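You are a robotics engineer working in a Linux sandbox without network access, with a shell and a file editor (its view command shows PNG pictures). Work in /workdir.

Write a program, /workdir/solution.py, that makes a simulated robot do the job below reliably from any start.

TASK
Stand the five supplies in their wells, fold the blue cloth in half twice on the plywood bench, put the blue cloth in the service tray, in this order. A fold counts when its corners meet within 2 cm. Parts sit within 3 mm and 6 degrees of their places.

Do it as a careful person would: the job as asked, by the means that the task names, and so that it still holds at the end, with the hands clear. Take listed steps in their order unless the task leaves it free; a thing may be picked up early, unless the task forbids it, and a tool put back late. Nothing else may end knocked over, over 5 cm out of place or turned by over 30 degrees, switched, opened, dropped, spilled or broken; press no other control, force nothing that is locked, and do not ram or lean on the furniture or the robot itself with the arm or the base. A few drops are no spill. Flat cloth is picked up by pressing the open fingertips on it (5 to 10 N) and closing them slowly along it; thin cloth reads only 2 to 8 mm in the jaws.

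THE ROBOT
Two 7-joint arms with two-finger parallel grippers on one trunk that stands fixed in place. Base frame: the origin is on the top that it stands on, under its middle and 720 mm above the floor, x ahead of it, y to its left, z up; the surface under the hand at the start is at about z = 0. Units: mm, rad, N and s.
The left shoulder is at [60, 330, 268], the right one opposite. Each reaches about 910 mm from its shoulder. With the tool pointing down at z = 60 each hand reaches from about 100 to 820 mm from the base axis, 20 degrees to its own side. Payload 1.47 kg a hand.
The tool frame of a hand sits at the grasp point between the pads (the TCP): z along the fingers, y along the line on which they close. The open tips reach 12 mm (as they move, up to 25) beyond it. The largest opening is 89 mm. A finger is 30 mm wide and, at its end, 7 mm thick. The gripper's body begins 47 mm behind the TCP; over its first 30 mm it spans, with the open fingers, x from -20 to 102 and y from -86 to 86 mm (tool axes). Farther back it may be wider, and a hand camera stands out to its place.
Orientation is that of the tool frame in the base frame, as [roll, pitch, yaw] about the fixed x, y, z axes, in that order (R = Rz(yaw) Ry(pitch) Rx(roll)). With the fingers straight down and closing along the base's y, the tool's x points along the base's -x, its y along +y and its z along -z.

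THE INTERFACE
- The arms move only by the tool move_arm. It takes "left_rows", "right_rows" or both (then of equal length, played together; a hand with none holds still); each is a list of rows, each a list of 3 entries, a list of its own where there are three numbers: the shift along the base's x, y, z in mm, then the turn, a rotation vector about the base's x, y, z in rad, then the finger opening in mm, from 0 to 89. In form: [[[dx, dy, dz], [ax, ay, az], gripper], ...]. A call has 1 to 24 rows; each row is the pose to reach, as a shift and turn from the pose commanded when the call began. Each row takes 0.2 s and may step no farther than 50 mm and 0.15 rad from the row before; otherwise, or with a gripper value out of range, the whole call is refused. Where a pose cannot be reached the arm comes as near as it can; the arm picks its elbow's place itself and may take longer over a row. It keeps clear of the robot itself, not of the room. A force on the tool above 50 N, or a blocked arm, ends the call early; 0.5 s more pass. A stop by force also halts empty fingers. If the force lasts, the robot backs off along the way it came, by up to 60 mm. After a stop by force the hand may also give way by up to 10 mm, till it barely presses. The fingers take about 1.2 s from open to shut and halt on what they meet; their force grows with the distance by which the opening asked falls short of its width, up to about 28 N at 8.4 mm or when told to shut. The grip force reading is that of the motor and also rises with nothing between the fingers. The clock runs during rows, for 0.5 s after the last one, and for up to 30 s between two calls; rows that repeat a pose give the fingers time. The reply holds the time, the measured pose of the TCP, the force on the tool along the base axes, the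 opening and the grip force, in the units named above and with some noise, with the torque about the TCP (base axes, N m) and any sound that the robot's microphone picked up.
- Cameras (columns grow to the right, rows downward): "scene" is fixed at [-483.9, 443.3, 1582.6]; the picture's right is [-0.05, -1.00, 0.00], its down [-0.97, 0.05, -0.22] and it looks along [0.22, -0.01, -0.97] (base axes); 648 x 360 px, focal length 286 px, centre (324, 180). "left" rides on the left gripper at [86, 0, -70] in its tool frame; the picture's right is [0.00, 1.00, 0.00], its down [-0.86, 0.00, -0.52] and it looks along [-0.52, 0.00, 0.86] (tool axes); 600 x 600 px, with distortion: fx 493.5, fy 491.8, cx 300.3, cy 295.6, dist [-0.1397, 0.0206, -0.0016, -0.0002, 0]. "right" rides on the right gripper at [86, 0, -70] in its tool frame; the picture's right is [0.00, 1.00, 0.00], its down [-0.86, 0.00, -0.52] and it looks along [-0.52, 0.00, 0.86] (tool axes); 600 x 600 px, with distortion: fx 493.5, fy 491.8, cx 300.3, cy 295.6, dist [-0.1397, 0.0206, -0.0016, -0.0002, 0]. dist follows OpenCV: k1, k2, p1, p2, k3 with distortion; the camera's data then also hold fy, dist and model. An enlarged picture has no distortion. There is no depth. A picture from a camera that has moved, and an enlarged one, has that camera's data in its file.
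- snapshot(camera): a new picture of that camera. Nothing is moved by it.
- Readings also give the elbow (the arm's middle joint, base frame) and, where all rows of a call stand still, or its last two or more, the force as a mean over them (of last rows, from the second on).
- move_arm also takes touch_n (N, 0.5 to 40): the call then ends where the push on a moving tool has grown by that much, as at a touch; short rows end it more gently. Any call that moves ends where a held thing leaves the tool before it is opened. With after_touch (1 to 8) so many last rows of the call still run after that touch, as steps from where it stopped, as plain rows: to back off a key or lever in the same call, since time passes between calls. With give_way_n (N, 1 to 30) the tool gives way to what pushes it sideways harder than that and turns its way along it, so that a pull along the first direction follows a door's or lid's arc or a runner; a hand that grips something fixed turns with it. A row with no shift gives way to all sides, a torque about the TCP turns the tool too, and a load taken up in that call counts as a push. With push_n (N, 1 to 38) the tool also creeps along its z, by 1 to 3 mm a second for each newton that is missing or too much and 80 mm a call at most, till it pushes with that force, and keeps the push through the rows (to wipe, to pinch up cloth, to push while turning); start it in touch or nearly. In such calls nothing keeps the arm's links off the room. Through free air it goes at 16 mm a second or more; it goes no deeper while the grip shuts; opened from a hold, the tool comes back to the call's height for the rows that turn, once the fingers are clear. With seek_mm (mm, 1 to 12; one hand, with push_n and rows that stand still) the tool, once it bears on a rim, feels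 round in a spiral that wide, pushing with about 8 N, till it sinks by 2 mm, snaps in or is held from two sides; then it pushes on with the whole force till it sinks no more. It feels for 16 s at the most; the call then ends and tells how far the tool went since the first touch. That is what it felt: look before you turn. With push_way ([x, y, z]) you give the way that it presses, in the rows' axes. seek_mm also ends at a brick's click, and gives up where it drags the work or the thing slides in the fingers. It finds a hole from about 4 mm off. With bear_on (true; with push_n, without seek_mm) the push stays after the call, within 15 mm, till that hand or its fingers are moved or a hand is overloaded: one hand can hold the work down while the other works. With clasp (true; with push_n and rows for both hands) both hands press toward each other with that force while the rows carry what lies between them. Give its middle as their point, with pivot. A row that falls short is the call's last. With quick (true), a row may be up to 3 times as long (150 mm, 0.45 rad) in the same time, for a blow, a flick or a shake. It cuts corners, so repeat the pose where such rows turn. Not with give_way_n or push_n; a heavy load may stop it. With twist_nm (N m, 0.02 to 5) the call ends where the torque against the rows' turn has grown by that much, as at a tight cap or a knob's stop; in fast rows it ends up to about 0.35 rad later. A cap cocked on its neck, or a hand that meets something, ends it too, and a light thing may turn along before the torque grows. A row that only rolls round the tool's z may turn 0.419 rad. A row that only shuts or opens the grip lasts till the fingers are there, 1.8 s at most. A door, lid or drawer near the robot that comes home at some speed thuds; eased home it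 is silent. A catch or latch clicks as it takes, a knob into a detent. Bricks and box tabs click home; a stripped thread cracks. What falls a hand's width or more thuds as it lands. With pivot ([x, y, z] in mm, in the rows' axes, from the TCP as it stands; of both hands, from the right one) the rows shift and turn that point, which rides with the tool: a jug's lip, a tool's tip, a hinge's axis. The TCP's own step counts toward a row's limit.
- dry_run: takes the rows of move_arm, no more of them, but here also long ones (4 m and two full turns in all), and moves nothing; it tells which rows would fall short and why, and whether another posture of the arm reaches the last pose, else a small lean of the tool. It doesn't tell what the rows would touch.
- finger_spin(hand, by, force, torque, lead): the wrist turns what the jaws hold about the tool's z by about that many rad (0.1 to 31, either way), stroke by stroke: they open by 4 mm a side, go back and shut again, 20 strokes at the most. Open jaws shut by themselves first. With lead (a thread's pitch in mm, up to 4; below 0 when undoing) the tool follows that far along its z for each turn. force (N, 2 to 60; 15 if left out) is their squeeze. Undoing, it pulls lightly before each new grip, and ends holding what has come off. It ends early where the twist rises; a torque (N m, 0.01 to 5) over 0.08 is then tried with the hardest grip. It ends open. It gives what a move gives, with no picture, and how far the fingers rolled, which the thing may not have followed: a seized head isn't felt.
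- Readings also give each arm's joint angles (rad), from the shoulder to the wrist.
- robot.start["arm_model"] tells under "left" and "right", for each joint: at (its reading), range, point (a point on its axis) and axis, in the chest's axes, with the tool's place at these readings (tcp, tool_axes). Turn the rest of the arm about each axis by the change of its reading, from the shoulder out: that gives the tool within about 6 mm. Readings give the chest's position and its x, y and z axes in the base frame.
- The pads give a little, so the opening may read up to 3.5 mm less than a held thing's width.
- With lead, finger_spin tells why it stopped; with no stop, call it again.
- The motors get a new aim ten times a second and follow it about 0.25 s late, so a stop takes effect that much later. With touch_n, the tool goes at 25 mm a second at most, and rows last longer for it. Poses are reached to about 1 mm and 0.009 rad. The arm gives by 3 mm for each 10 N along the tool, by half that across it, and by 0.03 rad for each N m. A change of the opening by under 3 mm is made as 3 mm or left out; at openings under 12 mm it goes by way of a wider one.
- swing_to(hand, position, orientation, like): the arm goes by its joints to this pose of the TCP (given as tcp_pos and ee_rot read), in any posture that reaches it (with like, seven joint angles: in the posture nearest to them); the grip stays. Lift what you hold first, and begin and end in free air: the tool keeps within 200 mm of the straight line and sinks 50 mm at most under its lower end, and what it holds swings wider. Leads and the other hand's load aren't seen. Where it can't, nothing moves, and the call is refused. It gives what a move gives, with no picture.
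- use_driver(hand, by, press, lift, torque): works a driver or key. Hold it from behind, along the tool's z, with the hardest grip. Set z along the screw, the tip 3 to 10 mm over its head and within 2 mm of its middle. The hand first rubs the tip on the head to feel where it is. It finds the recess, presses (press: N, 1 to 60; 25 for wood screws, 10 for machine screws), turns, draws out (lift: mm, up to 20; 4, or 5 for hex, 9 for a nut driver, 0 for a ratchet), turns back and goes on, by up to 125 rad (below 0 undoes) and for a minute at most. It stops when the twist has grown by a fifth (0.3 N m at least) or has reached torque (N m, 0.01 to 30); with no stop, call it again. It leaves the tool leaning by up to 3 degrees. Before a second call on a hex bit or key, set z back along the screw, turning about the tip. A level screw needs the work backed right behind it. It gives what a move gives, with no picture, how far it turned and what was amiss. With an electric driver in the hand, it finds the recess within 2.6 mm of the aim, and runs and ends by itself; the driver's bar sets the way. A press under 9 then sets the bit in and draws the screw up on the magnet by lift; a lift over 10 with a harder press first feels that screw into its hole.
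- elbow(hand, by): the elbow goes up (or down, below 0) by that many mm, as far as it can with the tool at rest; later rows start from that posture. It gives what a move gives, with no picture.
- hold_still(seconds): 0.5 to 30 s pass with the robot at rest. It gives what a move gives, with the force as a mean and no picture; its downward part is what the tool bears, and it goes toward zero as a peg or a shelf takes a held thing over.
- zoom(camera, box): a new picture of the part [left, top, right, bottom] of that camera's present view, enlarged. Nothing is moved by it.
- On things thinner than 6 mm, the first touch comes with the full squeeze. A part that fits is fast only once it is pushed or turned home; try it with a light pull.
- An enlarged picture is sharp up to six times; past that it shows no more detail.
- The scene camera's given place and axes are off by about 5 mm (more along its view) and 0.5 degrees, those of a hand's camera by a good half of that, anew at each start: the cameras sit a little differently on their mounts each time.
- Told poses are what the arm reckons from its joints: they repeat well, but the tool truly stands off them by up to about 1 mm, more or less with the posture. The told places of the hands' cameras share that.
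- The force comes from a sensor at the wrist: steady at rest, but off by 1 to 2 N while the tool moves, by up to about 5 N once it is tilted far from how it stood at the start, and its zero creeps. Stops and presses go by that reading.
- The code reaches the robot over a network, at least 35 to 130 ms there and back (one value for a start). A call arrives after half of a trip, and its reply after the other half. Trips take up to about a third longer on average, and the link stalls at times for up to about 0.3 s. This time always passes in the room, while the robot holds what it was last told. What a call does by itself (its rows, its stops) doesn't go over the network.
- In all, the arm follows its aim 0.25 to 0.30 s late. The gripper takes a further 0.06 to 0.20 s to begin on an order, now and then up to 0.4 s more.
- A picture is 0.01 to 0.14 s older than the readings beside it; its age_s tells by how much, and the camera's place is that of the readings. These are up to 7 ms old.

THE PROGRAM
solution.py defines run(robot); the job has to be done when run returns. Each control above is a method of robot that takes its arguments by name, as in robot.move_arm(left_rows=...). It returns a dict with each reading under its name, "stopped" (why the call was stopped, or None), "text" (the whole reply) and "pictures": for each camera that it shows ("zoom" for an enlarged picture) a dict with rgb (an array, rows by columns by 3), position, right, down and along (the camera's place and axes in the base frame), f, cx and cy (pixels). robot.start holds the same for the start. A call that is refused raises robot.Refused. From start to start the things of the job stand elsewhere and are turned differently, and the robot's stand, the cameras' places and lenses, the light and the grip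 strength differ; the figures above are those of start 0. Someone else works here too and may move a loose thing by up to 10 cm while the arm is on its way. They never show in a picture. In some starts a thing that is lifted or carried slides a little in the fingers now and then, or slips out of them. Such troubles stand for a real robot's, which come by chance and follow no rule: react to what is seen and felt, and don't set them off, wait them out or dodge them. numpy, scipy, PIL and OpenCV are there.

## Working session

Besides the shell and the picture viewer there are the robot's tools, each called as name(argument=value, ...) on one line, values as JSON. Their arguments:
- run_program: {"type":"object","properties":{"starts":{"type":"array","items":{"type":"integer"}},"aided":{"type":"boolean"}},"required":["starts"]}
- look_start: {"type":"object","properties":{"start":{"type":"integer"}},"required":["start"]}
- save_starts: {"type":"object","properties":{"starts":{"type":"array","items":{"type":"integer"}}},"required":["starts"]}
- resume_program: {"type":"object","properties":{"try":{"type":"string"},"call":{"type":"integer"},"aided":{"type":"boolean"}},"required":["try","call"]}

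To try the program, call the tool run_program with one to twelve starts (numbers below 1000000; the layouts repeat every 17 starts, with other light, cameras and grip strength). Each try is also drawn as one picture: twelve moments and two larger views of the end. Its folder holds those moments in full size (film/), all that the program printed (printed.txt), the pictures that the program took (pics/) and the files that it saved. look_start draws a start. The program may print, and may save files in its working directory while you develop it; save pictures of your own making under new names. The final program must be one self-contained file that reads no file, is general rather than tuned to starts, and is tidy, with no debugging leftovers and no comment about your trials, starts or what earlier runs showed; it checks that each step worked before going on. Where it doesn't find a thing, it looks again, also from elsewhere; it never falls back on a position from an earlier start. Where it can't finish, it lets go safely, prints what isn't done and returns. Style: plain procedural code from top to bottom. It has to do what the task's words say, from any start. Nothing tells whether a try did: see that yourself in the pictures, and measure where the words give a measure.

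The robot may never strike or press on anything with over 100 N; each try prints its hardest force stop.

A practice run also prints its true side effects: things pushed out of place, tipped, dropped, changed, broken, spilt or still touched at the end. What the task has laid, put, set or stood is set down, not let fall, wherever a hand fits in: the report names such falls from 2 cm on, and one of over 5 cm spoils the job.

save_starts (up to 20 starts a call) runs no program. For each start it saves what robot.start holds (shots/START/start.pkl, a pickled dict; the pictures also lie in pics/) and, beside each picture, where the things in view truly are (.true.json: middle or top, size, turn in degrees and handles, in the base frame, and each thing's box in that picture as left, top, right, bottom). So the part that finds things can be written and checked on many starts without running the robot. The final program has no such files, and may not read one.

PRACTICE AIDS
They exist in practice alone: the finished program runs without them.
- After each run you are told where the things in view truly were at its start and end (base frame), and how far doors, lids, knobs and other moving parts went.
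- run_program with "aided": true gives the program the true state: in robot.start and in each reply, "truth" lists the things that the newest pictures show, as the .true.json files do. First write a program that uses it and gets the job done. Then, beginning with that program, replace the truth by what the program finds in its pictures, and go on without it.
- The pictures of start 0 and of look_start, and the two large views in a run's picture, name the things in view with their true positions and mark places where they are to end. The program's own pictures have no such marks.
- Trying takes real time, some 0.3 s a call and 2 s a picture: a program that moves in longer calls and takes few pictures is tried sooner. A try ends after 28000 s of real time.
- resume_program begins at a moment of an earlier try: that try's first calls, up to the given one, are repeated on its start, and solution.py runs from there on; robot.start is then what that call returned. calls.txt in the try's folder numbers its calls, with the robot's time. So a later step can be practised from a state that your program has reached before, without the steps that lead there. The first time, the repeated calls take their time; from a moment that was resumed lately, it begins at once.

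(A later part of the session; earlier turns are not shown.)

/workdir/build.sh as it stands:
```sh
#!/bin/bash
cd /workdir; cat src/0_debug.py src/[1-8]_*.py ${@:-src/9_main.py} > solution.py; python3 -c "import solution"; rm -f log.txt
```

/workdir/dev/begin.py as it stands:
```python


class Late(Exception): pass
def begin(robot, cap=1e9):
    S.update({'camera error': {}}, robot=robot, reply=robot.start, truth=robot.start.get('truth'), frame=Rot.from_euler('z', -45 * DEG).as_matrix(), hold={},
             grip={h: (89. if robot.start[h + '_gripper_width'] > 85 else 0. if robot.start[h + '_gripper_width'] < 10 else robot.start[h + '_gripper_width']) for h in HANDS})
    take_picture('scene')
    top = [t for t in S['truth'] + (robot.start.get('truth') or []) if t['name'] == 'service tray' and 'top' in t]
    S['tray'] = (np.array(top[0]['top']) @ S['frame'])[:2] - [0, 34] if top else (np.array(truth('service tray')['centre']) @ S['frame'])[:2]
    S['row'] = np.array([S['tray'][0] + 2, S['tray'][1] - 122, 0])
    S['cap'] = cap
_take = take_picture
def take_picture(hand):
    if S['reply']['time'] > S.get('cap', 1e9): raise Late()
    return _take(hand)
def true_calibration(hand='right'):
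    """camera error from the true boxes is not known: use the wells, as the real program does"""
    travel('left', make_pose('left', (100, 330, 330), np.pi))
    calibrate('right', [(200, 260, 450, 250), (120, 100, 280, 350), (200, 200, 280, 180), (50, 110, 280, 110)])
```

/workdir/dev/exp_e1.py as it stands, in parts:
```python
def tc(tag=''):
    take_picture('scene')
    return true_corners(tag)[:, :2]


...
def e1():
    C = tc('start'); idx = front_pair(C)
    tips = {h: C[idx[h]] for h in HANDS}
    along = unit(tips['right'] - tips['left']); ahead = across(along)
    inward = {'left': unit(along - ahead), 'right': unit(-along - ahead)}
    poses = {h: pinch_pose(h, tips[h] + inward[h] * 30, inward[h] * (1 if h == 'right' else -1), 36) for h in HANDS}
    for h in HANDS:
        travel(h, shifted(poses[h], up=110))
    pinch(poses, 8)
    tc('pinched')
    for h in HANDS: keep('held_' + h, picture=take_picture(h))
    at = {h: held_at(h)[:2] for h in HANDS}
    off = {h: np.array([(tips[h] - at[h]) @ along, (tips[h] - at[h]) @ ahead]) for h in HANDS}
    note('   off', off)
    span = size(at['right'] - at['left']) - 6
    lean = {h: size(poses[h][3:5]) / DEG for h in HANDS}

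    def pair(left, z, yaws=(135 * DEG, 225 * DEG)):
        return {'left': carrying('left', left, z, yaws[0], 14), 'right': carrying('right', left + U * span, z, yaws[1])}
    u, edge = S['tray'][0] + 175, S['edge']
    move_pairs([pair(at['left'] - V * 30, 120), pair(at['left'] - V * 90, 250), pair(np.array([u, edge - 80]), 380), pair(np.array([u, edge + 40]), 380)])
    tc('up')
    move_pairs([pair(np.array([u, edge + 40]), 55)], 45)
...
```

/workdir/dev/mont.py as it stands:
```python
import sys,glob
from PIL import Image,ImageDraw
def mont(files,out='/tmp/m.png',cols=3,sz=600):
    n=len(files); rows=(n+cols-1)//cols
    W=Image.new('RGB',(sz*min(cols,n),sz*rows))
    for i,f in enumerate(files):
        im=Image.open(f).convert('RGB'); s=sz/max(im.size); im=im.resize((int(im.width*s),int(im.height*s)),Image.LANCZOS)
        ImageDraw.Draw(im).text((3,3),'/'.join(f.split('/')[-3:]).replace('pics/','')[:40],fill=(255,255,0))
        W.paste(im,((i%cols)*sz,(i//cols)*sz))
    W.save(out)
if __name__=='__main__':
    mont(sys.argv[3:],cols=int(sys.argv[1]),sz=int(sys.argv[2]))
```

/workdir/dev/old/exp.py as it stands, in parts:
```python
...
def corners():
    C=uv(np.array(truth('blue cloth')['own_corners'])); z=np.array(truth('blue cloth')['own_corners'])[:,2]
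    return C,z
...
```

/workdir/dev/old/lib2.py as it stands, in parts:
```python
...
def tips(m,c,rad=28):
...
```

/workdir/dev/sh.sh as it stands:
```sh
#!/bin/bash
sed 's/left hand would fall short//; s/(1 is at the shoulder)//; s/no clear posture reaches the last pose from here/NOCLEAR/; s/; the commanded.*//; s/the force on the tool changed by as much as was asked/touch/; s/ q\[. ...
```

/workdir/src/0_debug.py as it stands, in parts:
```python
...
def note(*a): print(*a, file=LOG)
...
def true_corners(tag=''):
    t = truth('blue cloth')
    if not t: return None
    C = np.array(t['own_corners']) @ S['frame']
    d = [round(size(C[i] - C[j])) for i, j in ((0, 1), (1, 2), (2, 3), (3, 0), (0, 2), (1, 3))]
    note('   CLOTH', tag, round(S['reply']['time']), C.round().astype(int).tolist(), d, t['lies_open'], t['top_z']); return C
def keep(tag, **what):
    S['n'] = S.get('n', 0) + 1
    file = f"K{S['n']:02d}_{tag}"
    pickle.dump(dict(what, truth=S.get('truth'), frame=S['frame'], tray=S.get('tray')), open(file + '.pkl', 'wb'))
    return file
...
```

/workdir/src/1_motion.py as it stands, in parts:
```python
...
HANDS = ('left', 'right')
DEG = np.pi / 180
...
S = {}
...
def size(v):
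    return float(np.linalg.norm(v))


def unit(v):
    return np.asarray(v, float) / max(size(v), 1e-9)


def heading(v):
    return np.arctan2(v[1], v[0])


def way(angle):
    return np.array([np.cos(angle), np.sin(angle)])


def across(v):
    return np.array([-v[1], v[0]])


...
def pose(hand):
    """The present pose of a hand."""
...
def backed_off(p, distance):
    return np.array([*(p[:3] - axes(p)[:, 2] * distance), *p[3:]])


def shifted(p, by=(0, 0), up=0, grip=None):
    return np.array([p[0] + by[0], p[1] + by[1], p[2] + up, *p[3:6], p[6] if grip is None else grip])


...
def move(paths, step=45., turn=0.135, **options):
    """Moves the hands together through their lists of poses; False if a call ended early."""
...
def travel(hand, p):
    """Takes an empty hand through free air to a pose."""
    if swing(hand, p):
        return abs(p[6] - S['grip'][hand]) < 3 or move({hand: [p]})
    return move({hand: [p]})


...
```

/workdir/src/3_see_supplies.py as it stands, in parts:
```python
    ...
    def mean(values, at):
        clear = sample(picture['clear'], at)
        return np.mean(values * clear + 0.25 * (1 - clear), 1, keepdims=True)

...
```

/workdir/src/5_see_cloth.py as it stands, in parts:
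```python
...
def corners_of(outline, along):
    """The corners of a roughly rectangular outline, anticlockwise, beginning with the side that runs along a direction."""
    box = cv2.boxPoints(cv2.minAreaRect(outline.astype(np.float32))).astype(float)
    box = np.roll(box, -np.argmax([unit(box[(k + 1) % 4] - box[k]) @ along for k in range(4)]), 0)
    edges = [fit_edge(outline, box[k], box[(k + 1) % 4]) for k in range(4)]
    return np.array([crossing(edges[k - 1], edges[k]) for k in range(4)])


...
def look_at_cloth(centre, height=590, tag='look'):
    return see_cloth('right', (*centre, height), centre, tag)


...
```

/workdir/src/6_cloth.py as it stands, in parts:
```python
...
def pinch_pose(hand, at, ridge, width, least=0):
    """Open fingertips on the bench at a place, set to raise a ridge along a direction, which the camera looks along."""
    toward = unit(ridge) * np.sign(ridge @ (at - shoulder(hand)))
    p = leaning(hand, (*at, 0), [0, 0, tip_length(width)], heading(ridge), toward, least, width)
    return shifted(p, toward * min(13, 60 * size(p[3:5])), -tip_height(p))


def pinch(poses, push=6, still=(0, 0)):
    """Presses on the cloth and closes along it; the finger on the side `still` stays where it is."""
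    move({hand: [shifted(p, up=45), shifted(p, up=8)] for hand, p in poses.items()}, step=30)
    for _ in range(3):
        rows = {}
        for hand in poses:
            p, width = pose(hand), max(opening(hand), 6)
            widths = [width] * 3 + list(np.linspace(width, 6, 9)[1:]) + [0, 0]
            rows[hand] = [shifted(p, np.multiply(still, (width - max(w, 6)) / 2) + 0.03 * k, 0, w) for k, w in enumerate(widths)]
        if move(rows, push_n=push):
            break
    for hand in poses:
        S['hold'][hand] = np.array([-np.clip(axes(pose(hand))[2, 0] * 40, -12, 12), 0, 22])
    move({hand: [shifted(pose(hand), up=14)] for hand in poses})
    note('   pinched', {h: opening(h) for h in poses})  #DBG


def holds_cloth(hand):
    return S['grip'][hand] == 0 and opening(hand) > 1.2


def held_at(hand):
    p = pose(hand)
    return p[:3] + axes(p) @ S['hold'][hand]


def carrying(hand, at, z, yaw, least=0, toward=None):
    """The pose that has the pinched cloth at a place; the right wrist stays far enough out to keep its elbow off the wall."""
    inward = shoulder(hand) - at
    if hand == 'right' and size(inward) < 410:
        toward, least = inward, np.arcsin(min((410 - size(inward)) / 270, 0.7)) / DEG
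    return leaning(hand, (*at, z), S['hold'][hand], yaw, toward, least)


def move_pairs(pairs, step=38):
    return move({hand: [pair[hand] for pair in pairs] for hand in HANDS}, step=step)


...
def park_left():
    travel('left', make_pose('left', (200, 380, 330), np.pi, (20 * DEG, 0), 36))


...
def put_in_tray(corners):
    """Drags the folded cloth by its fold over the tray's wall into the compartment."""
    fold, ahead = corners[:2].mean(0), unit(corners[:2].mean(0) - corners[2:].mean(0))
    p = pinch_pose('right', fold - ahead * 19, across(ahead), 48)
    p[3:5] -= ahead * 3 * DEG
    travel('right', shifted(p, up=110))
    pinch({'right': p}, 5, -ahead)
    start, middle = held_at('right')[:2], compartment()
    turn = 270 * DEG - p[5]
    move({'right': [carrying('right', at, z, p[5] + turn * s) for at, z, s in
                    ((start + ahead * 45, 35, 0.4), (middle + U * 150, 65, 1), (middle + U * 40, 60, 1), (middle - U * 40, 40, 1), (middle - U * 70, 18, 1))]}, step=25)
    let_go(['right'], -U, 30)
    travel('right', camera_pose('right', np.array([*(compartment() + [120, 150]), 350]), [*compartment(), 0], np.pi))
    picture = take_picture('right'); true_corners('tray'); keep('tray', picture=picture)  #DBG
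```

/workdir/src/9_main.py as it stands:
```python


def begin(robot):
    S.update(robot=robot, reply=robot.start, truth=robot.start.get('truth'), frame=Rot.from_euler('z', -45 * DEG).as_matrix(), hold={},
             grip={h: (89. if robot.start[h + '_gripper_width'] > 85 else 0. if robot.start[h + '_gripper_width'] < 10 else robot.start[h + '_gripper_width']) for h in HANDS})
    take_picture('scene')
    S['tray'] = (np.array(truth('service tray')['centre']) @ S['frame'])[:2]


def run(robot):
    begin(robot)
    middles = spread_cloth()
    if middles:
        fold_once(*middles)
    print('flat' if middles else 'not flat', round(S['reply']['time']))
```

resume_program(try="038_start0", call=60, aided=true)

```text
start 0: the program ran to its end; ended at 176 s after 32 calls; force stops 0; side effects: none; picture: runs/040_start0/film.png
truly, at the start (base frame, mm): contact spray can middle [162.0, -55.0, 62.0], turned 104.0 degrees; flux bottle middle [249.0, 13.0, 47.0], turned -58.0 degrees; solder tube middle [131.0, 18.0, 47.0], turned -116.0 degrees; paste jar middle [175.0, 136.0, 36.0], turned -151.0 degrees; blue cloth middle [616.0, -557.0, 20.0], its own corners [[680.0, -662.0, 4.0], [686.0, -559.0, 2.0], [576.0, -476.0, 1.0], [577.0, -641.0, 5.0]], 24% lying open; plywood bench top [134.0, -219.0, 0.0], turned 135.0 degrees; service tray top [370.0, -153.0, 4.0], turned 135.0 degrees; service tray middle [346.0, -177.0, 15.0], turned 135.0 degrees; supplies mat middle [203.0, 25.0, 6.0], turned 136.0 degrees
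truly, at the end (base frame, mm): contact spray can middle [162.0, -55.0, 62.0], turned 104.0 degrees; flux bottle middle [249.0, 13.0, 47.0], turned -58.0 degrees; solder tube middle [131.0, 18.0, 47.0], turned -116.0 degrees; blue cloth middle [703.0, -447.0, 6.0], its own corners [[764.0, -431.0, 4.0], [791.0, -474.0, 10.0], [750.0, -235.0, 18.0], [789.0, -520.0, 39.0]], 36% lying open; plywood bench top [134.0, -219.0, 0.0], turned 135.0 degrees; service tray top [370.0, -153.0, 4.0], turned 135.0 degrees; supplies mat middle [203.0, 25.0, 6.0], turned 136.0 degrees
```

```bash
cd /workdir; grep -vE "dry" runs/040_start0/log.txt | dev/sh.sh 170; python dev/mont.py 4 400 runs/040_start0/pics/*left.png runs/040_start0/pics/*right.png
```

```text
   CLOTH start 130 [[890, 332, 3], [553, 334, 2], [564, 8, 1], [880, 7, 6]] [337, 326, 316, 325, 460, 462] 0.95 13.0
 132.6 swing l [575.2 310.6 138.1] l[ 20. -20.] y135 F[-0.1  0.1 -0.1] w36.1
 134.5 swing r [871.  314.7 138.4] l[14. 14.] y225 F[ 0.8 -0.6  0.4] w88.5
 135.9  r [871.4 314.4 138. ] l[14. 14.] y225 F[-0.2 -0.6  0.3] w35.7
 137.7  l [574.9 311.7  36.6] l[ 20. -20.] y135 F[-0.3 -0.  -0.3] w36.1
 137.7  r [871.9 314.2  36.1] l[14. 14.] y225 F[ 0.1 -0.6  0.3] w35.7
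 148.2  l [584.8 305.8  28.8] l[ 20. -20.] y134 F[-0.7  0.1  9.9] w5.3
 148.2  r [875.5 321.1  29. ] l[14. 14.] y225 F[-4.  -0.3  7.5] w2.3
 149.4  l [581.6 305.1  32.6] l[ 20. -20.] y134 F[-0.1  0.1 -0.3] w0.0
 149.4  r [875.5 318.2  36. ] l[14. 14.] y224 F[ 0.1 -0.4  0.2] w2.3
    >> stopped in row 1 (left hand): the held thing left the tool
   pinched {'left': 0.0, 'right': 2.3}
   CLOTH pinched 149 [[890, 333, 23], [565, 339, 2], [560, 10, 1], [889, 13, 4]] [326, 329, 329, 320, 463, 459] 0.93 23.0
   off {'left': ([-28.6,  28.3]), 'right': ([16.7, 16.8])}
 153.8  l [539.2 396.8 401.1] l[35.  6.] y135 F[ 0.1 -0.2 -0.7] w0.0
 153.8  r [824.3 399.5 403.5] l[36. 38.] y225 F[ 0.2 -0.9  0.1] w2.3
   CLOTH up 154 [[841, 418, 403], [782, 448, 77], [768, 305, 1], [771, 470, 89]] [333, 162, 187, 326, 424, 27] 0.13 403.0
 156.3  l [548.1 398.   78.7] l[14.  2.] y135 F[ 0.1  0.1 -0.2] w0.0
 156.3  r [828.7 405.5  79.1] l[23. 25.] y225 F[ 0.1 -0.9 -0.4] w2.3
   CLOTH hang 156 [[845, 422, 70], [795, 430, -249], [771, 411, -378], [788, 450, -238]] [323, 132, 146, 314, 454, 24] 0.09 70.0
 159.6  l [544.4   1.9 124.6] l[22. -8.] y135 F[-0.1 -0.1 -0.1] w0.0
 159.6  r [839.   16.2 122.6] l[-0. -0.] y225 F[-0.1 -0.5  0.1] w2.3
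   CLOTH dragged 160 [[850, 27, 103], [894, 224, 10], [697, 364, 18], [923, 192, 39]] [223, 243, 285, 191, 380, 52] 0.4 110.0
 162.1  l [547.5 190.  133.5] l[14. -2.] y135 F[-0.2  0.1 -0.2] w0.0
 162.1  r [838.3 206.3 131.9] l[ 0. -0.] y225 F[ 0.3 -0.4  0.1] w2.3
   CLOTH over 162 [[849, 217, 112], [894, 224, 10], [697, 364, 18], [925, 191, 39]] [112, 243, 287, 108, 232, 54] 0.34 119.0
 164.6  l [583.8 226.4 114.1] l[ 14. -26.] y124 F[-0.1  0.6 -0.2] w0.0
 164.6  r [854.3 190.6 114.6] l[0. 0.] y213 F[ 0.1 -0.7  0.3] w2.3
    >> left hand : row 5 (row 5: the arm is stretched; short by 4.0 mm and 0.017 rad)
   CLOTH placed 165 [[867, 199, 95], [894, 224, 10], [697, 364, 18], [926, 190, 39]] [93, 243, 289, 82, 249, 55] 0.35 102.0
 167.7  l [583.8 226.1 113.6] l[ 13. -26.] y124 F[-0.2  0.5 -0.3] w36.1
 167.7  r [854.3 190.6 114.5] l[0. 0.] y213 F[ 0.1 -0.8  0.4] w35.7
   CLOTH opened 168 [[845, 235, 4], [894, 224, 10], [697, 364, 18], [926, 190, 39]] [51, 243, 288, 99, 197, 54] 0.36 39.0
 169.0  l [582.5 226.7 135.1] l[ 14. -26.] y124 F[-0.3  0.1 -0.1] w36.1
 169.0  r [853.8 190.4 154.6] l[0. 0.] y213 F[ 0.  -0.6  0.4] w35.7
    >> left hand : row 2 (row 2: the arm is stretched; short by 19.0 mm and 0.0 rad)
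 172.2 swing l [199.2 379.8 329.2] l[20.  0.] y180 F[-0.1 -0.  -0.4] w36.1
 174.3 swing r [657.1 216.7 346.2] l[31. -0.] y180 F[ 0.  -0.4  0.3] w35.7
 175.7  r [657.3 218.2 344.4] l[31. -0.] y180 F[-0.1 -0.9  0.2] w88.9
   CLOTH strip 176 [[845, 235, 4], [894, 224, 10], [697, 364, 18], [926, 190, 39]] [51, 243, 288, 99, 197, 54] 0.36 39.0
```

View /tmp/m.png

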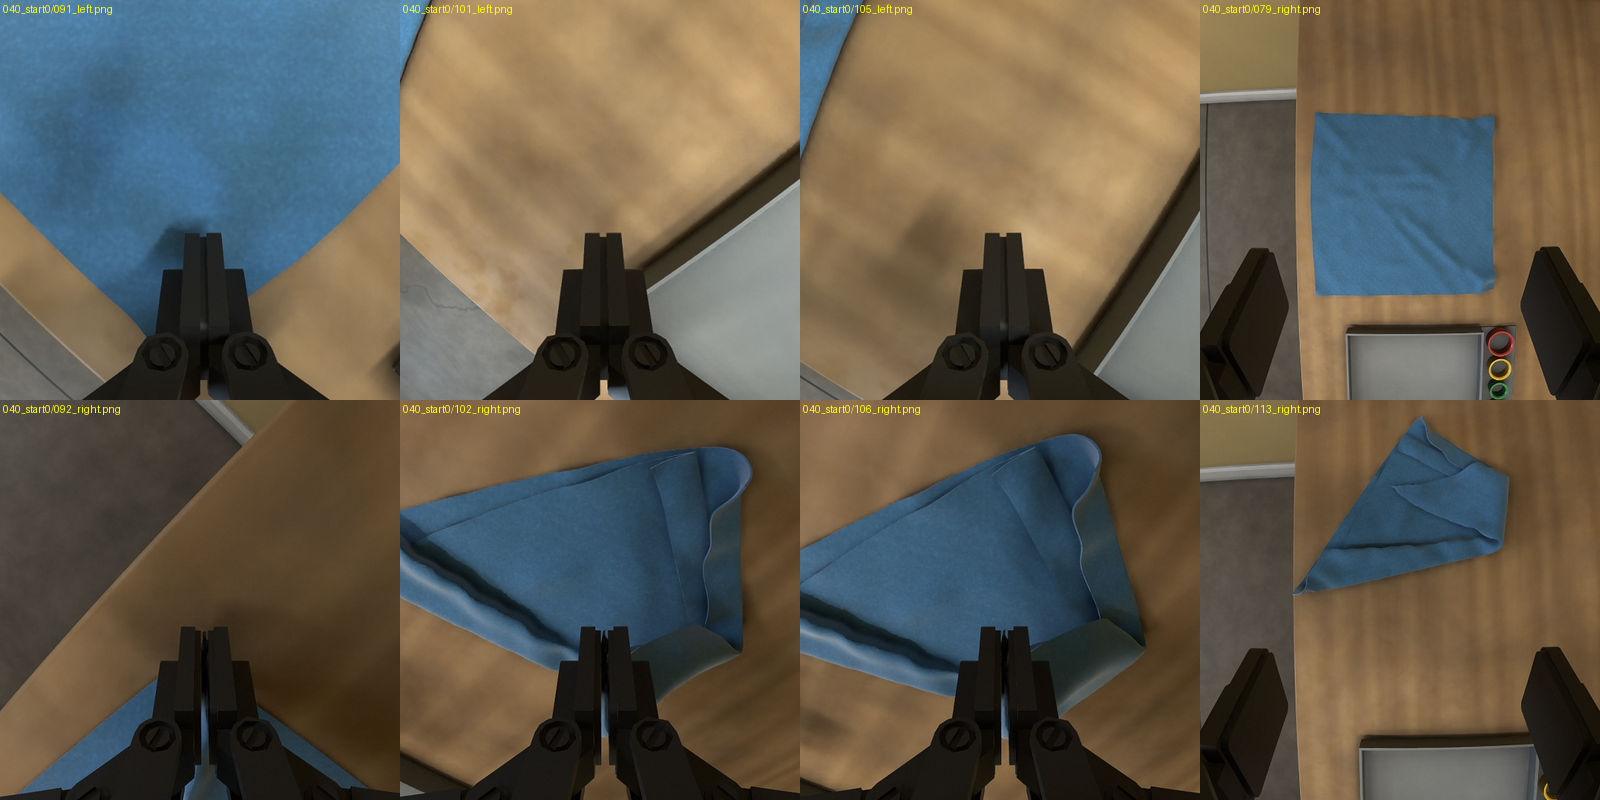

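```bash
cd /workdir; python - <<'EOF'
s=open('src/6_cloth.py').read()
s=s.replace('''def pinch(poses, push=6, still=(0, 0)):''','''def pinch(poses, push=6, still=None):''')
s=s.replace('''np.multiply(still, (width - max(w, 6)) / 2)''','''(still[hand] if still else np.zeros(2)) * (width - max(w, 6)) / 2''')
s=s.replace("pinch({'right': p}, 5, -ahead)","pinch({'right': p}, 5, {'right': -ahead})")
open('src/6_cloth.py','w').write(s)
s=open('dev/exp_e1.py').read()
s=s.replace("pinch(poses, 8)","pinch(poses, 7, {'left': unit(along + ahead), 'right': unit(ahead - along)})\n    if not (holds_cloth('left') and holds_cloth('right')): return tc('lost')")
s=s.replace("off = {h: np.array([(tips[h] - at[h]) @ along, (tips[h] - at[h]) @ ahead]) for h in HANDS}","off = {h: (tips[h] - at[h]) @ inward[h] * np.array([inward[h] @ along, inward[h] @ ahead]) for h in HANDS}")
s=s.replace("span = size(at['right'] - at['left']) - 6","span = size(at['right'] - at['left'])")
open('dev/exp_e1.py','w').write(s)
EOF
./build.sh dev/begin.py dev/exp_e1.py
```

```text
(no output)
```

resume_program(try="038_start0", call=60, aided=true)

```text
start 0: the program ran to its end; ended at 171 s after 32 calls; force stops 0; side effects: none; picture: runs/041_start0/film.png
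truly, at the start (base frame, mm): contact spray can middle [162.0, -55.0, 62.0], turned 104.0 degrees; flux bottle middle [249.0, 13.0, 47.0], turned -58.0 degrees; solder tube middle [131.0, 18.0, 47.0], turned -116.0 degrees; paste jar middle [175.0, 136.0, 36.0], turned -151.0 degrees; blue cloth middle [616.0, -557.0, 20.0], its own corners [[680.0, -662.0, 4.0], [686.0, -559.0, 2.0], [576.0, -476.0, 1.0], [577.0, -641.0, 5.0]], 24% lying open; plywood bench top [134.0, -219.0, 0.0], turned 135.0 degrees; service tray top [370.0, -153.0, 4.0], turned 135.0 degrees; service tray middle [346.0, -177.0, 15.0], turned 135.0 degrees; supplies mat middle [203.0, 25.0, 6.0], turned 136.0 degrees
truly, at the end (base frame, mm): contact spray can middle [162.0, -55.0, 62.0], turned 104.0 degrees; flux bottle middle [249.0, 13.0, 47.0], turned -58.0 degrees; solder tube middle [131.0, 18.0, 47.0], turned -116.0 degrees; blue cloth middle [604.0, -364.0, 4.0], its own corners [[759.0, -446.0, 10.0], [533.0, -209.0, 12.0], [540.0, -199.0, 1.0], [766.0, -447.0, 3.0]], 40% lying open; plywood bench top [134.0, -219.0, 0.0], turned 135.0 degrees; service tray top [370.0, -153.0, 4.0], turned 135.0 degrees; supplies mat middle [203.0, 25.0, 6.0], turned 136.0 degrees
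```

```bash
cd /workdir; grep -vE "dry" runs/041_start0/log.txt | dev/sh.sh 170; python dev/mont.py 4 400 runs/041_start0/pics/*left.png runs/041_start0/pics/*right.png
```

```text
   CLOTH start 130 [[890, 332, 3], [553, 334, 2], [564, 8, 1], [880, 7, 6]] [337, 326, 316, 325, 460, 462] 0.95 13.0
 132.6 swing l [575.2 310.6 138.1] l[ 20. -20.] y135 F[-0.1  0.1 -0.1] w36.1
 134.5 swing r [871.  314.7 138.4] l[14. 14.] y225 F[ 0.8 -0.6  0.4] w88.5
 135.9  r [871.4 314.4 138. ] l[14. 14.] y225 F[-0.2 -0.6  0.3] w35.7
 137.7  l [574.4 311.3  36.2] l[ 20. -20.] y135 F[-0.4 -0.  -0.2] w36.1
 137.7  r [871.2 314.   35.3] l[14. 14.] y225 F[ 0.1 -0.8  0.2] w35.7
 141.3  l [593.7 317.1  29.6] l[ 20. -20.] y135 F[-1.2 -0.6  7.7] w1.9
 141.3  r [867.2 328.9  29.8] l[15. 14.] y224 F[-0.7 -1.7  6.8] w2.3
 142.2  l [591.6 317.2  35.9] l[ 20. -20.] y135 F[ 0.3  0.1 -0.3] w1.9
 142.2  r [864.9 328.5  37. ] l[14. 14.] y224 F[-0.6 -0.6 -0.1] w2.3
   pinched {'left': 1.9, 'right': 2.3}
   CLOTH pinched 142 [[879, 342, 28], [569, 339, 6], [554, 25, 1], [887, 22, 2]] [311, 315, 334, 321, 455, 450] 0.88 28.0
   off {'left': ([-27.4,  27.4]), 'right': ([16.9, 16.9])}
 146.4  l [539.  396.3 402.1] l[36.  6.] y135 F[ 0.4 -0.4 -0.3] w1.9
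 146.4  r [810.  400.  404.9] l[33. 37.] y225 F[-0.3 -0.7  0.7] w2.3
   CLOTH up 146 [[824, 416, 404], [519, 424, 377], [519, 477, 102], [827, 433, 75]] [306, 280, 312, 329, 433, 431] 0.17 404.0
 149.0  l [548.1 397.8  77.7] l[14.  3.] y135 F[ 0.8 -0.1 -0.1] w1.9
 149.0  r [816.8 406.9  79. ] l[20. 22.] y225 F[-0.6 -0.7  0. ] w2.3
   CLOTH hang 149 [[831, 421, 71], [523, 421, 64], [515, 431, -237], [837, 404, -247]] [308, 301, 323, 318, 441, 443] 0.13 71.0
 152.4  l [543.8   2.3 124.8] l[22. -8.] y135 F[-0.1 -0.1 -0.4] w1.9
 152.4  r [823.6  15.5 121.7] l[-0. -0.] y225 F[-0.1 -0.4  0.3] w2.3
   CLOTH dragged 152 [[834, 25, 107], [525, 23, 107], [523, 240, 2], [856, 220, 1]] [310, 242, 334, 223, 392, 400] 0.73 110.0
 155.5  l [548.3 189.5 133.3] l[14. -2.] y135 F[ 0.   0.  -0.3] w1.9
 155.5  r [824.7 205.8 131.8] l[0. 0.] y225 F[-0.1 -1.   0.1] w2.3
   CLOTH over 156 [[836, 216, 117], [524, 211, 119], [523, 240, 2], [856, 220, 1]] [312, 121, 334, 118, 334, 353] 0.41 120.0
 157.8  l [554.2 208.5  33.4] l[ 13. -13.] y131 F[ 6.  -0.1  0.1] w1.9
 157.8  r [844.4 212.7  29.1] l[-1.  0.] y222 F[-6.4 -1.5  5.1] w2.3
   CLOTH placed 158 [[855, 223, 14], [534, 233, 16], [525, 245, 1], [858, 227, 3]] [321, 21, 334, 12, 331, 324] 0.41 29.0
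 162.9  l [551.8 208.1  31.3] l[ 12. -13.] y131 F[-0.   0.3  0. ] w36.1
 162.9  r [847.2 212.2  28.4] l[-0.  0.] y222 F[-0.4 -0.9  2.3] w35.7
   CLOTH opened 163 [[853, 221, 6], [525, 224, 18], [521, 241, 1], [859, 226, 2]] [328, 24, 338, 8, 333, 334] 0.41 23.0
 164.6  l [551.7 207.6 141.4] l[ 12. -13.] y131 F[-0.   0.3  0. ] w36.1
 164.6  r [847.  212.6 138.3] l[-0.  0.] y221 F[ 0.2 -0.8  0.2] w35.7
 167.4 swing l [199.3 380.  330.2] l[20. -0.] y180 F[ 0.  -0.1 -0.2] w36.1
 169.8 swing r [657.4 217.  345.4] l[31.  0.] y180 F[ 0.1 -0.5  0.3] w35.7
 171.2  r [657.5 217.5 344.8] l[31. -0.] y180 F[ 0.3 -0.6  0.2] w88.9
   CLOTH strip 171 [[852, 221, 10], [525, 229, 12], [523, 241, 1], [858, 226, 3]] [327, 16, 336, 10, 330, 333] 0.4 22.0
```

View /tmp/m.png

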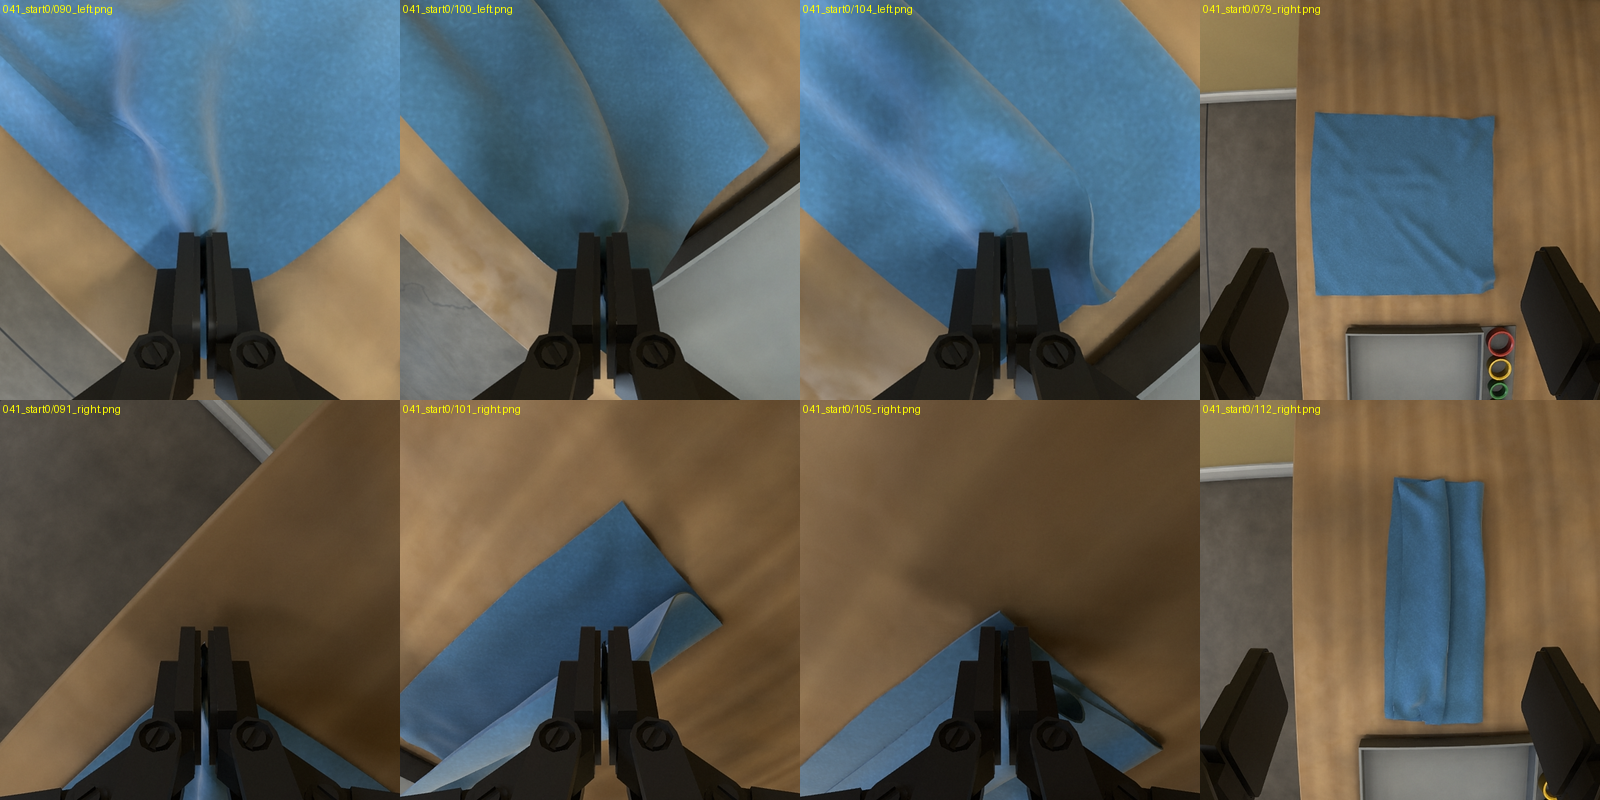

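```bash
cd /workdir; ls runs/041_start0/pics/*.png runs/041_start0/film; python - <<'EOF'
from PIL import Image
import glob
fs=sorted(glob.glob('/workdir/runs/041_start0/pics/*scene.png'))
W=Image.new('RGB',(4*400,2*400))
for i,f in enumerate(fs[:8]):
    W.paste(Image.open(f).crop((370,5,470,105)).resize((400,400),Image.LANCZOS),(i%4*400,i//4*400))
V=Image.new('RGB',(1600,1600)); V.paste(W,(0,0))
V.paste(Image.open('/workdir/runs/041_start0/pics/112_right.png').crop((150,100,450,500)).resize((600,800),Image.LANCZOS),(0,800))
V.paste(Image.open('/workdir/runs/041_start0/pics/101_right.png').resize((800,800),Image.LANCZOS),(600,800))
V.save('/tmp/m.png')
EOF
```

```text
runs/041_start0/pics/079_right.png
runs/041_start0/pics/080_scene.png
runs/041_start0/pics/081_scene.png
runs/041_start0/pics/089_scene.png
runs/041_start0/pics/090_left.png
runs/041_start0/pics/091_right.png
runs/041_start0/pics/093_scene.png
runs/041_start0/pics/095_scene.png
runs/041_start0/pics/097_scene.png
runs/041_start0/pics/099_scene.png
runs/041_start0/pics/100_left.png
runs/041_start0/pics/101_right.png
runs/041_start0/pics/103_scene.png
runs/041_start0/pics/104_left.png
runs/041_start0/pics/105_right.png
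runs/041_start0/pics/107_scene.png
runs/041_start0/pics/112_right.png

runs/041_start0/film:
00_129s.png
01_130s.png
02_130s.png
03_138s.png
04_142s.png
05_147s.png
06_149s.png
07_152s.png
08_156s.png
09_158s.png
10_163s.png
11_171s.png
```

View /tmp/m.png

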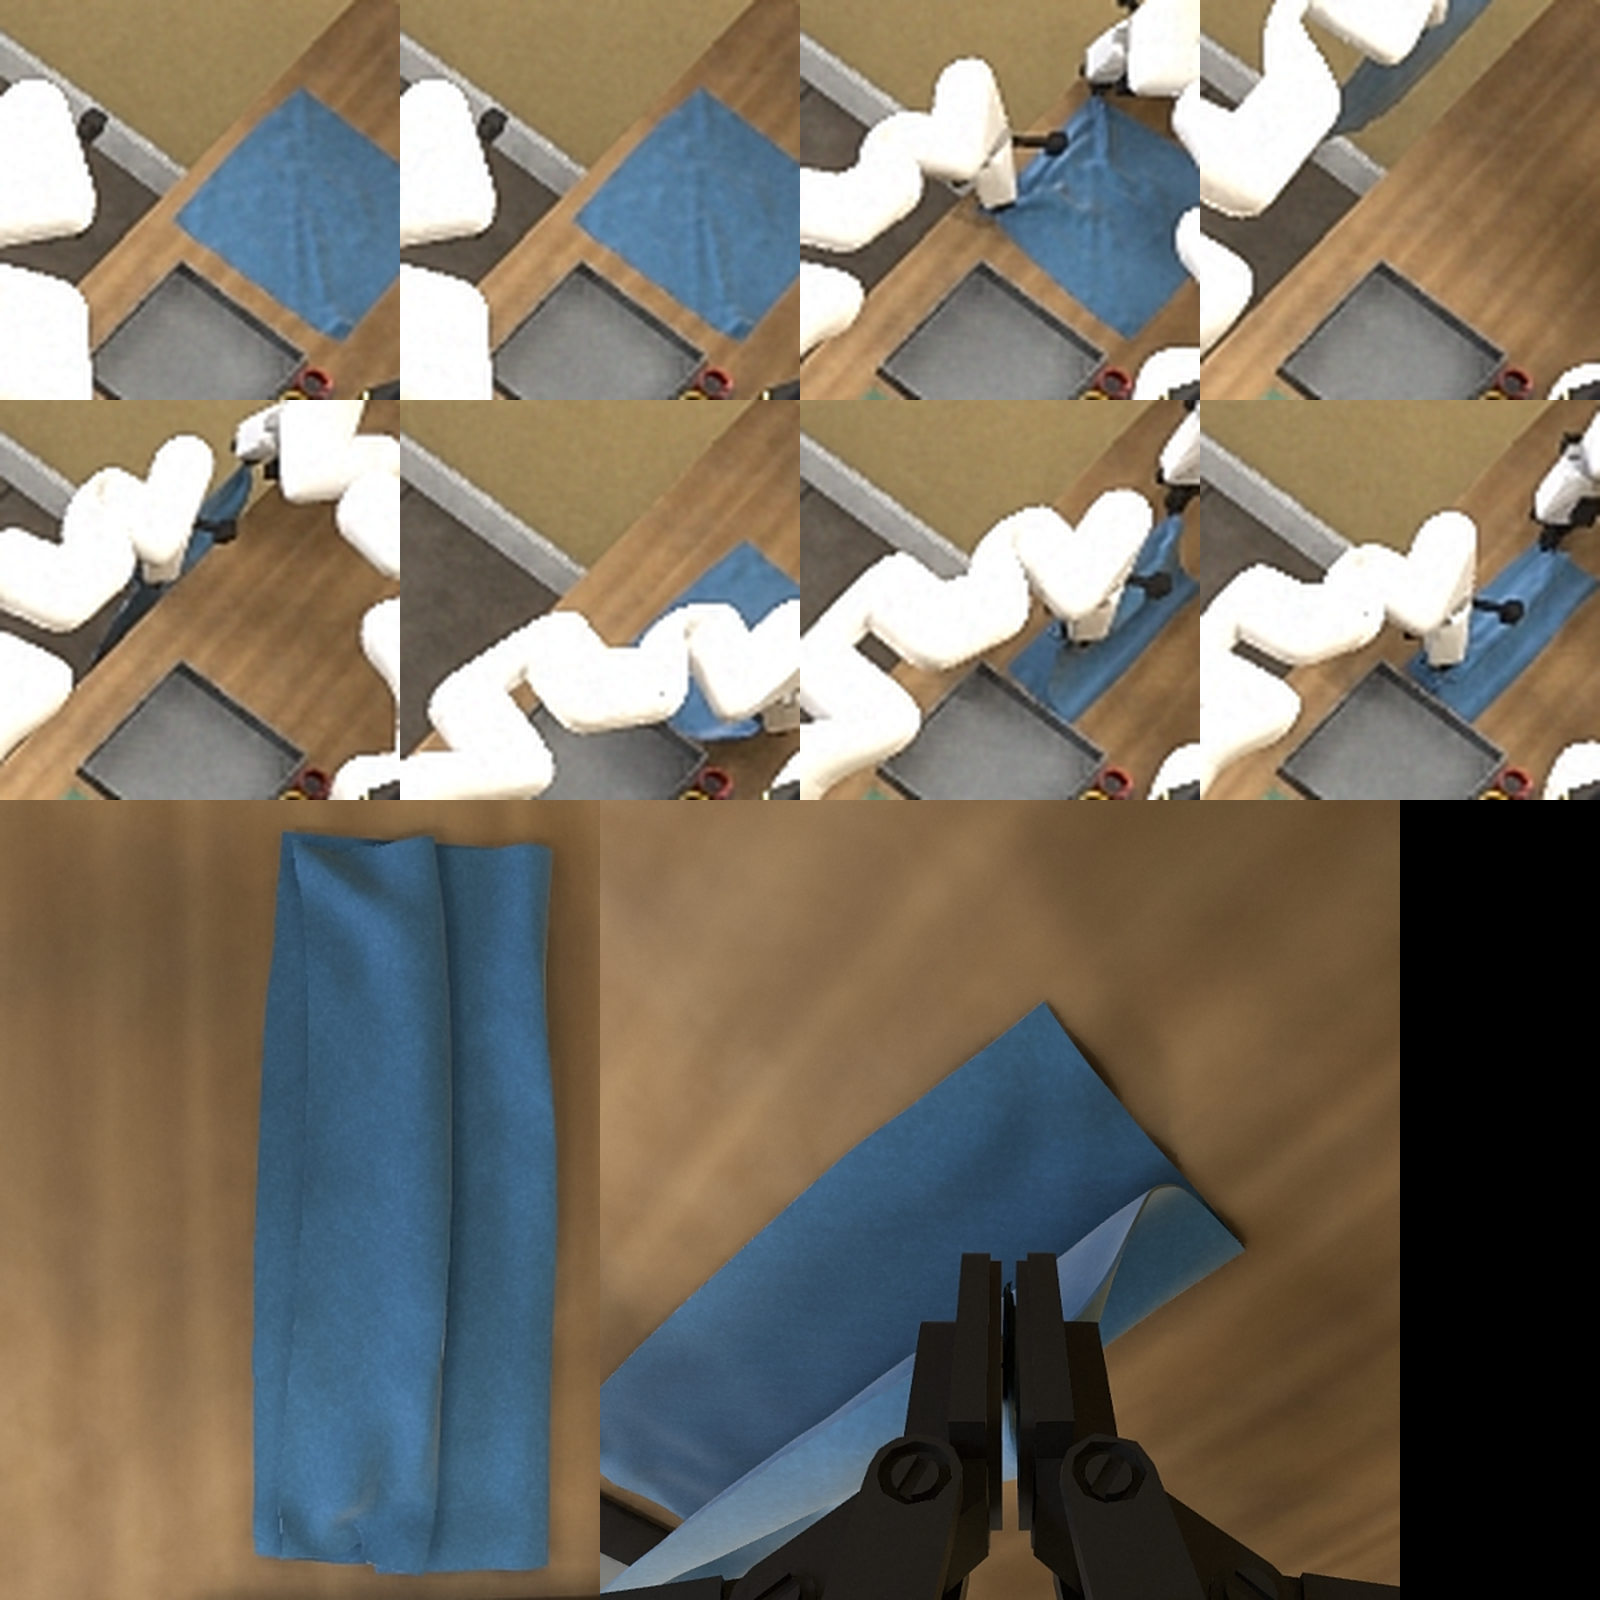

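```bash
cd /workdir; cat > dev/exp_e2.py <<'EOF'


def tc(tag=''):
    take_picture('scene')
    return true_corners(tag)[:, :2]


def shots(tag):
    for h in HANDS: keep(tag + '_' + h, picture=take_picture(h))


def put_down(end, ahead, yaws, leans):
    move_pairs([{h: carrying(h, end[h] - ahead * back, z, yaws[h], *leans[h]) for h in HANDS} for back, z in ((35, 42), (8, 18), (0, 5))], 25)
    tc('placed')
    move({h: [shifted(pose(h), 0.5 * k * U, 0, w) for k, w in enumerate((12, 20, 28, 36, 36))] for h in HANDS})
    move({h: [shifted(pose(h), up=z) for z in (10, 40)] + [backed_off(shifted(pose(h), up=40), 70)] for h in HANDS})
    park_left()


def e1():
    C = tc('start'); idx = dict(zip(HANDS, sorted(np.argsort(-C[:, 1])[:2], key=lambda i: C[i, 0])))
    tips = {h: C[idx[h]] for h in HANDS}
    along = unit(tips['right'] - tips['left']); ahead = across(along)
    inward = {'left': unit(along - ahead), 'right': unit(-along - ahead)}
    poses = {h: pinch_pose(h, tips[h] + inward[h] * 30, inward[h] * (1 if h == 'right' else -1), 36) for h in HANDS}
    for h in HANDS:
        travel(h, shifted(poses[h], up=110))
    pinch(poses, 7, {'left': unit(along + ahead), 'right': unit(ahead - along)})
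    if not (holds_cloth('left') and holds_cloth('right')): return tc('lost')
    at = {h: held_at(h)[:2] for h in HANDS}
    depth = {h: (at[h] - tips[h]) @ inward[h] for h in HANDS}
    note('   depth', depth)
    span = size(at['right'] - at['left'])

    def pair(left, z, yaws=(150 * DEG, 210 * DEG)):
        return {'left': carrying('left', left, z, yaws[0], 14), 'right': carrying('right', left + U * span, z, yaws[1])}
    u, edge = S['tray'][0] + 190, S['edge']
    move_pairs([pair(at['left'] - V * 30, 120), pair(at['left'] - V * 90, 250), pair(np.array([u, edge - 80]), 360), pair(np.array([u, edge + 40]), 360)])
    move_pairs([pair(np.array([u, edge + 40]), 55), pair(np.array([u, edge - 320]), 55)], 45)
    tc('dragged')
    move_pairs([pair(np.array([u, edge - 270]), 85), pair(np.array([u, edge - 150]), 85, (185 * DEG, 215 * DEG))], 30)
    C = tc('over'); shots('over')
    others = sorted([i for i in range(4) if i not in idx.values()], key=lambda i: C[i, 0])
    goal = dict(zip(HANDS, C[others]))
    along = unit(goal['right'] - goal['left']); ahead = across(along)
    inward = {'left': unit(along - ahead), 'right': unit(-along - ahead)}
    yaws = {'left': heading(along) + 135 * DEG, 'right': heading(along) + 225 * DEG}
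    end = {h: goal[h] + inward[h] * depth[h] + ahead * 4 for h in HANDS}
    extra = max(0, size(end['right'] - end['left']) - span - 3)
    note('   extra', extra)
    end = {'left': end['left'] + along * extra / 2, 'right': end['right'] - along * extra / 2}
    put_down(end, ahead, yaws, {h: (0, -way(yaws[h])) for h in HANDS})
    return look_at_cloth(np.array([u + 150, edge - 150]), 450, 'strip')


def e2(corners):
    C = tc('strip'); held = np.argsort(C[:, 0])[:2]; free = np.argsort(C[:, 0])[2:]
    tip, crest = C[held].mean(0), corners[0]
    note('   corners', corners)
    side = unit(tip - crest); inner = -across(side)
    inward = unit(inner - side)
    poses = {'left': pinch_pose('left', tip + inward * 33, -inward, 38), 'right': pinch_pose('right', crest + inner * 14 + side * 20, -inner, 38)}
    for h in HANDS[::-1]:
        travel(h, shifted(poses[h], up=110))
    pinch(poses, 6, {'left': -unit(inner + side), 'right': side})
    at = {h: held_at(h)[:2] for h in HANDS}
    depth = (at['left'] - tip) @ inward
    span = size(at['right'] - at['left']); angle = heading(at['right'] - at['left'])
    turn0 = heading(-side)

    def pair(left, z, turn, yaws=(0, 0)):
        return {'left': carrying('left', left, z, turn + 225 * DEG + yaws[0], 20), 'right': carrying('right', left + way(angle - turn0 + turn) * span, z, turn + 270 * DEG + yaws[1])}
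    u, edge = S['tray'][0] + 190, S['edge']
    move_pairs([pair(at['left'] + U * 10, 70, turn0)])
    tc('lifted'); shots('lifted')
    move_pairs([pair(at['left'] + U * 50, 200, turn0), pair(np.array([u + 30, edge - 170]), 340, -60 * DEG), pair(np.array([u, edge - 380]), 340, 0)])
    tc('up')
    move_pairs([pair(np.array([u, edge + v]), z, 0) for v, z in ((-370, 320), (-310, 290), (-170, 180), (-50, 60), (20, 55))], 35)
    tc('dragged')
    move_pairs([pair(np.array([u, edge - 30]), 85, 0), pair(np.array([u, edge - 150]), 85, 0, (-40 * DEG, -40 * DEG))], 30)
    C = tc('over'); shots('over')
    goal = C[free].mean(0)
    left = goal + way(45 * DEG) * depth - V * 4
    put_down({'left': left, 'right': left + way(angle - turn0) * span}, -V, {'left': 225 * DEG, 'right': 270 * DEG}, {'left': (20, None), 'right': (0, None)})
    return look_at_cloth(left + [60, 60], 330, 'square')


def run(robot):
    begin(robot)
    S['edge'] = S['tray'][1] + 248
    outline = e1()
    e2(corners_of(outline, U))
EOF
./build.sh dev/begin.py dev/exp_e2.py
```

```text
(no output)
```

resume_program(try="038_start0", call=60, aided=true)

```text
start 0: the program ran to its end; ended at 213 s after 51 calls; force stops 1, the hardest at 50 N; side effects: none; picture: runs/042_start0/film.png
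truly, at the start (base frame, mm): contact spray can middle [162.0, -55.0, 62.0], turned 104.0 degrees; flux bottle middle [249.0, 13.0, 47.0], turned -58.0 degrees; solder tube middle [131.0, 18.0, 47.0], turned -116.0 degrees; paste jar middle [175.0, 136.0, 36.0], turned -151.0 degrees; blue cloth middle [616.0, -557.0, 20.0], its own corners [[680.0, -662.0, 4.0], [686.0, -559.0, 2.0], [576.0, -476.0, 1.0], [577.0, -641.0, 5.0]], 24% lying open; plywood bench top [134.0, -219.0, 0.0], turned 135.0 degrees; service tray top [370.0, -153.0, 4.0], turned 135.0 degrees; service tray middle [346.0, -177.0, 15.0], turned 135.0 degrees; supplies mat middle [203.0, 25.0, 6.0], turned 136.0 degrees
truly, at the end (base frame, mm): contact spray can middle [162.0, -55.0, 62.0], turned 104.0 degrees; flux bottle middle [249.0, 13.0, 47.0], turned -58.0 degrees; solder tube middle [131.0, 18.0, 47.0], turned -116.0 degrees; blue cloth middle [587.0, -294.0, 9.0], its own corners [[475.0, -308.0, 1.0], [479.0, -305.0, 5.0], [713.0, -334.0, 1.0], [466.0, -332.0, 1.0]], 27% lying open; plywood bench top [134.0, -219.0, 0.0], turned 135.0 degrees; service tray top [370.0, -153.0, 4.0], turned 135.0 degrees; service tray middle [346.0, -177.0, 15.0], turned 135.0 degrees; supplies mat middle [203.0, 25.0, 6.0], turned 136.0 degrees
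```

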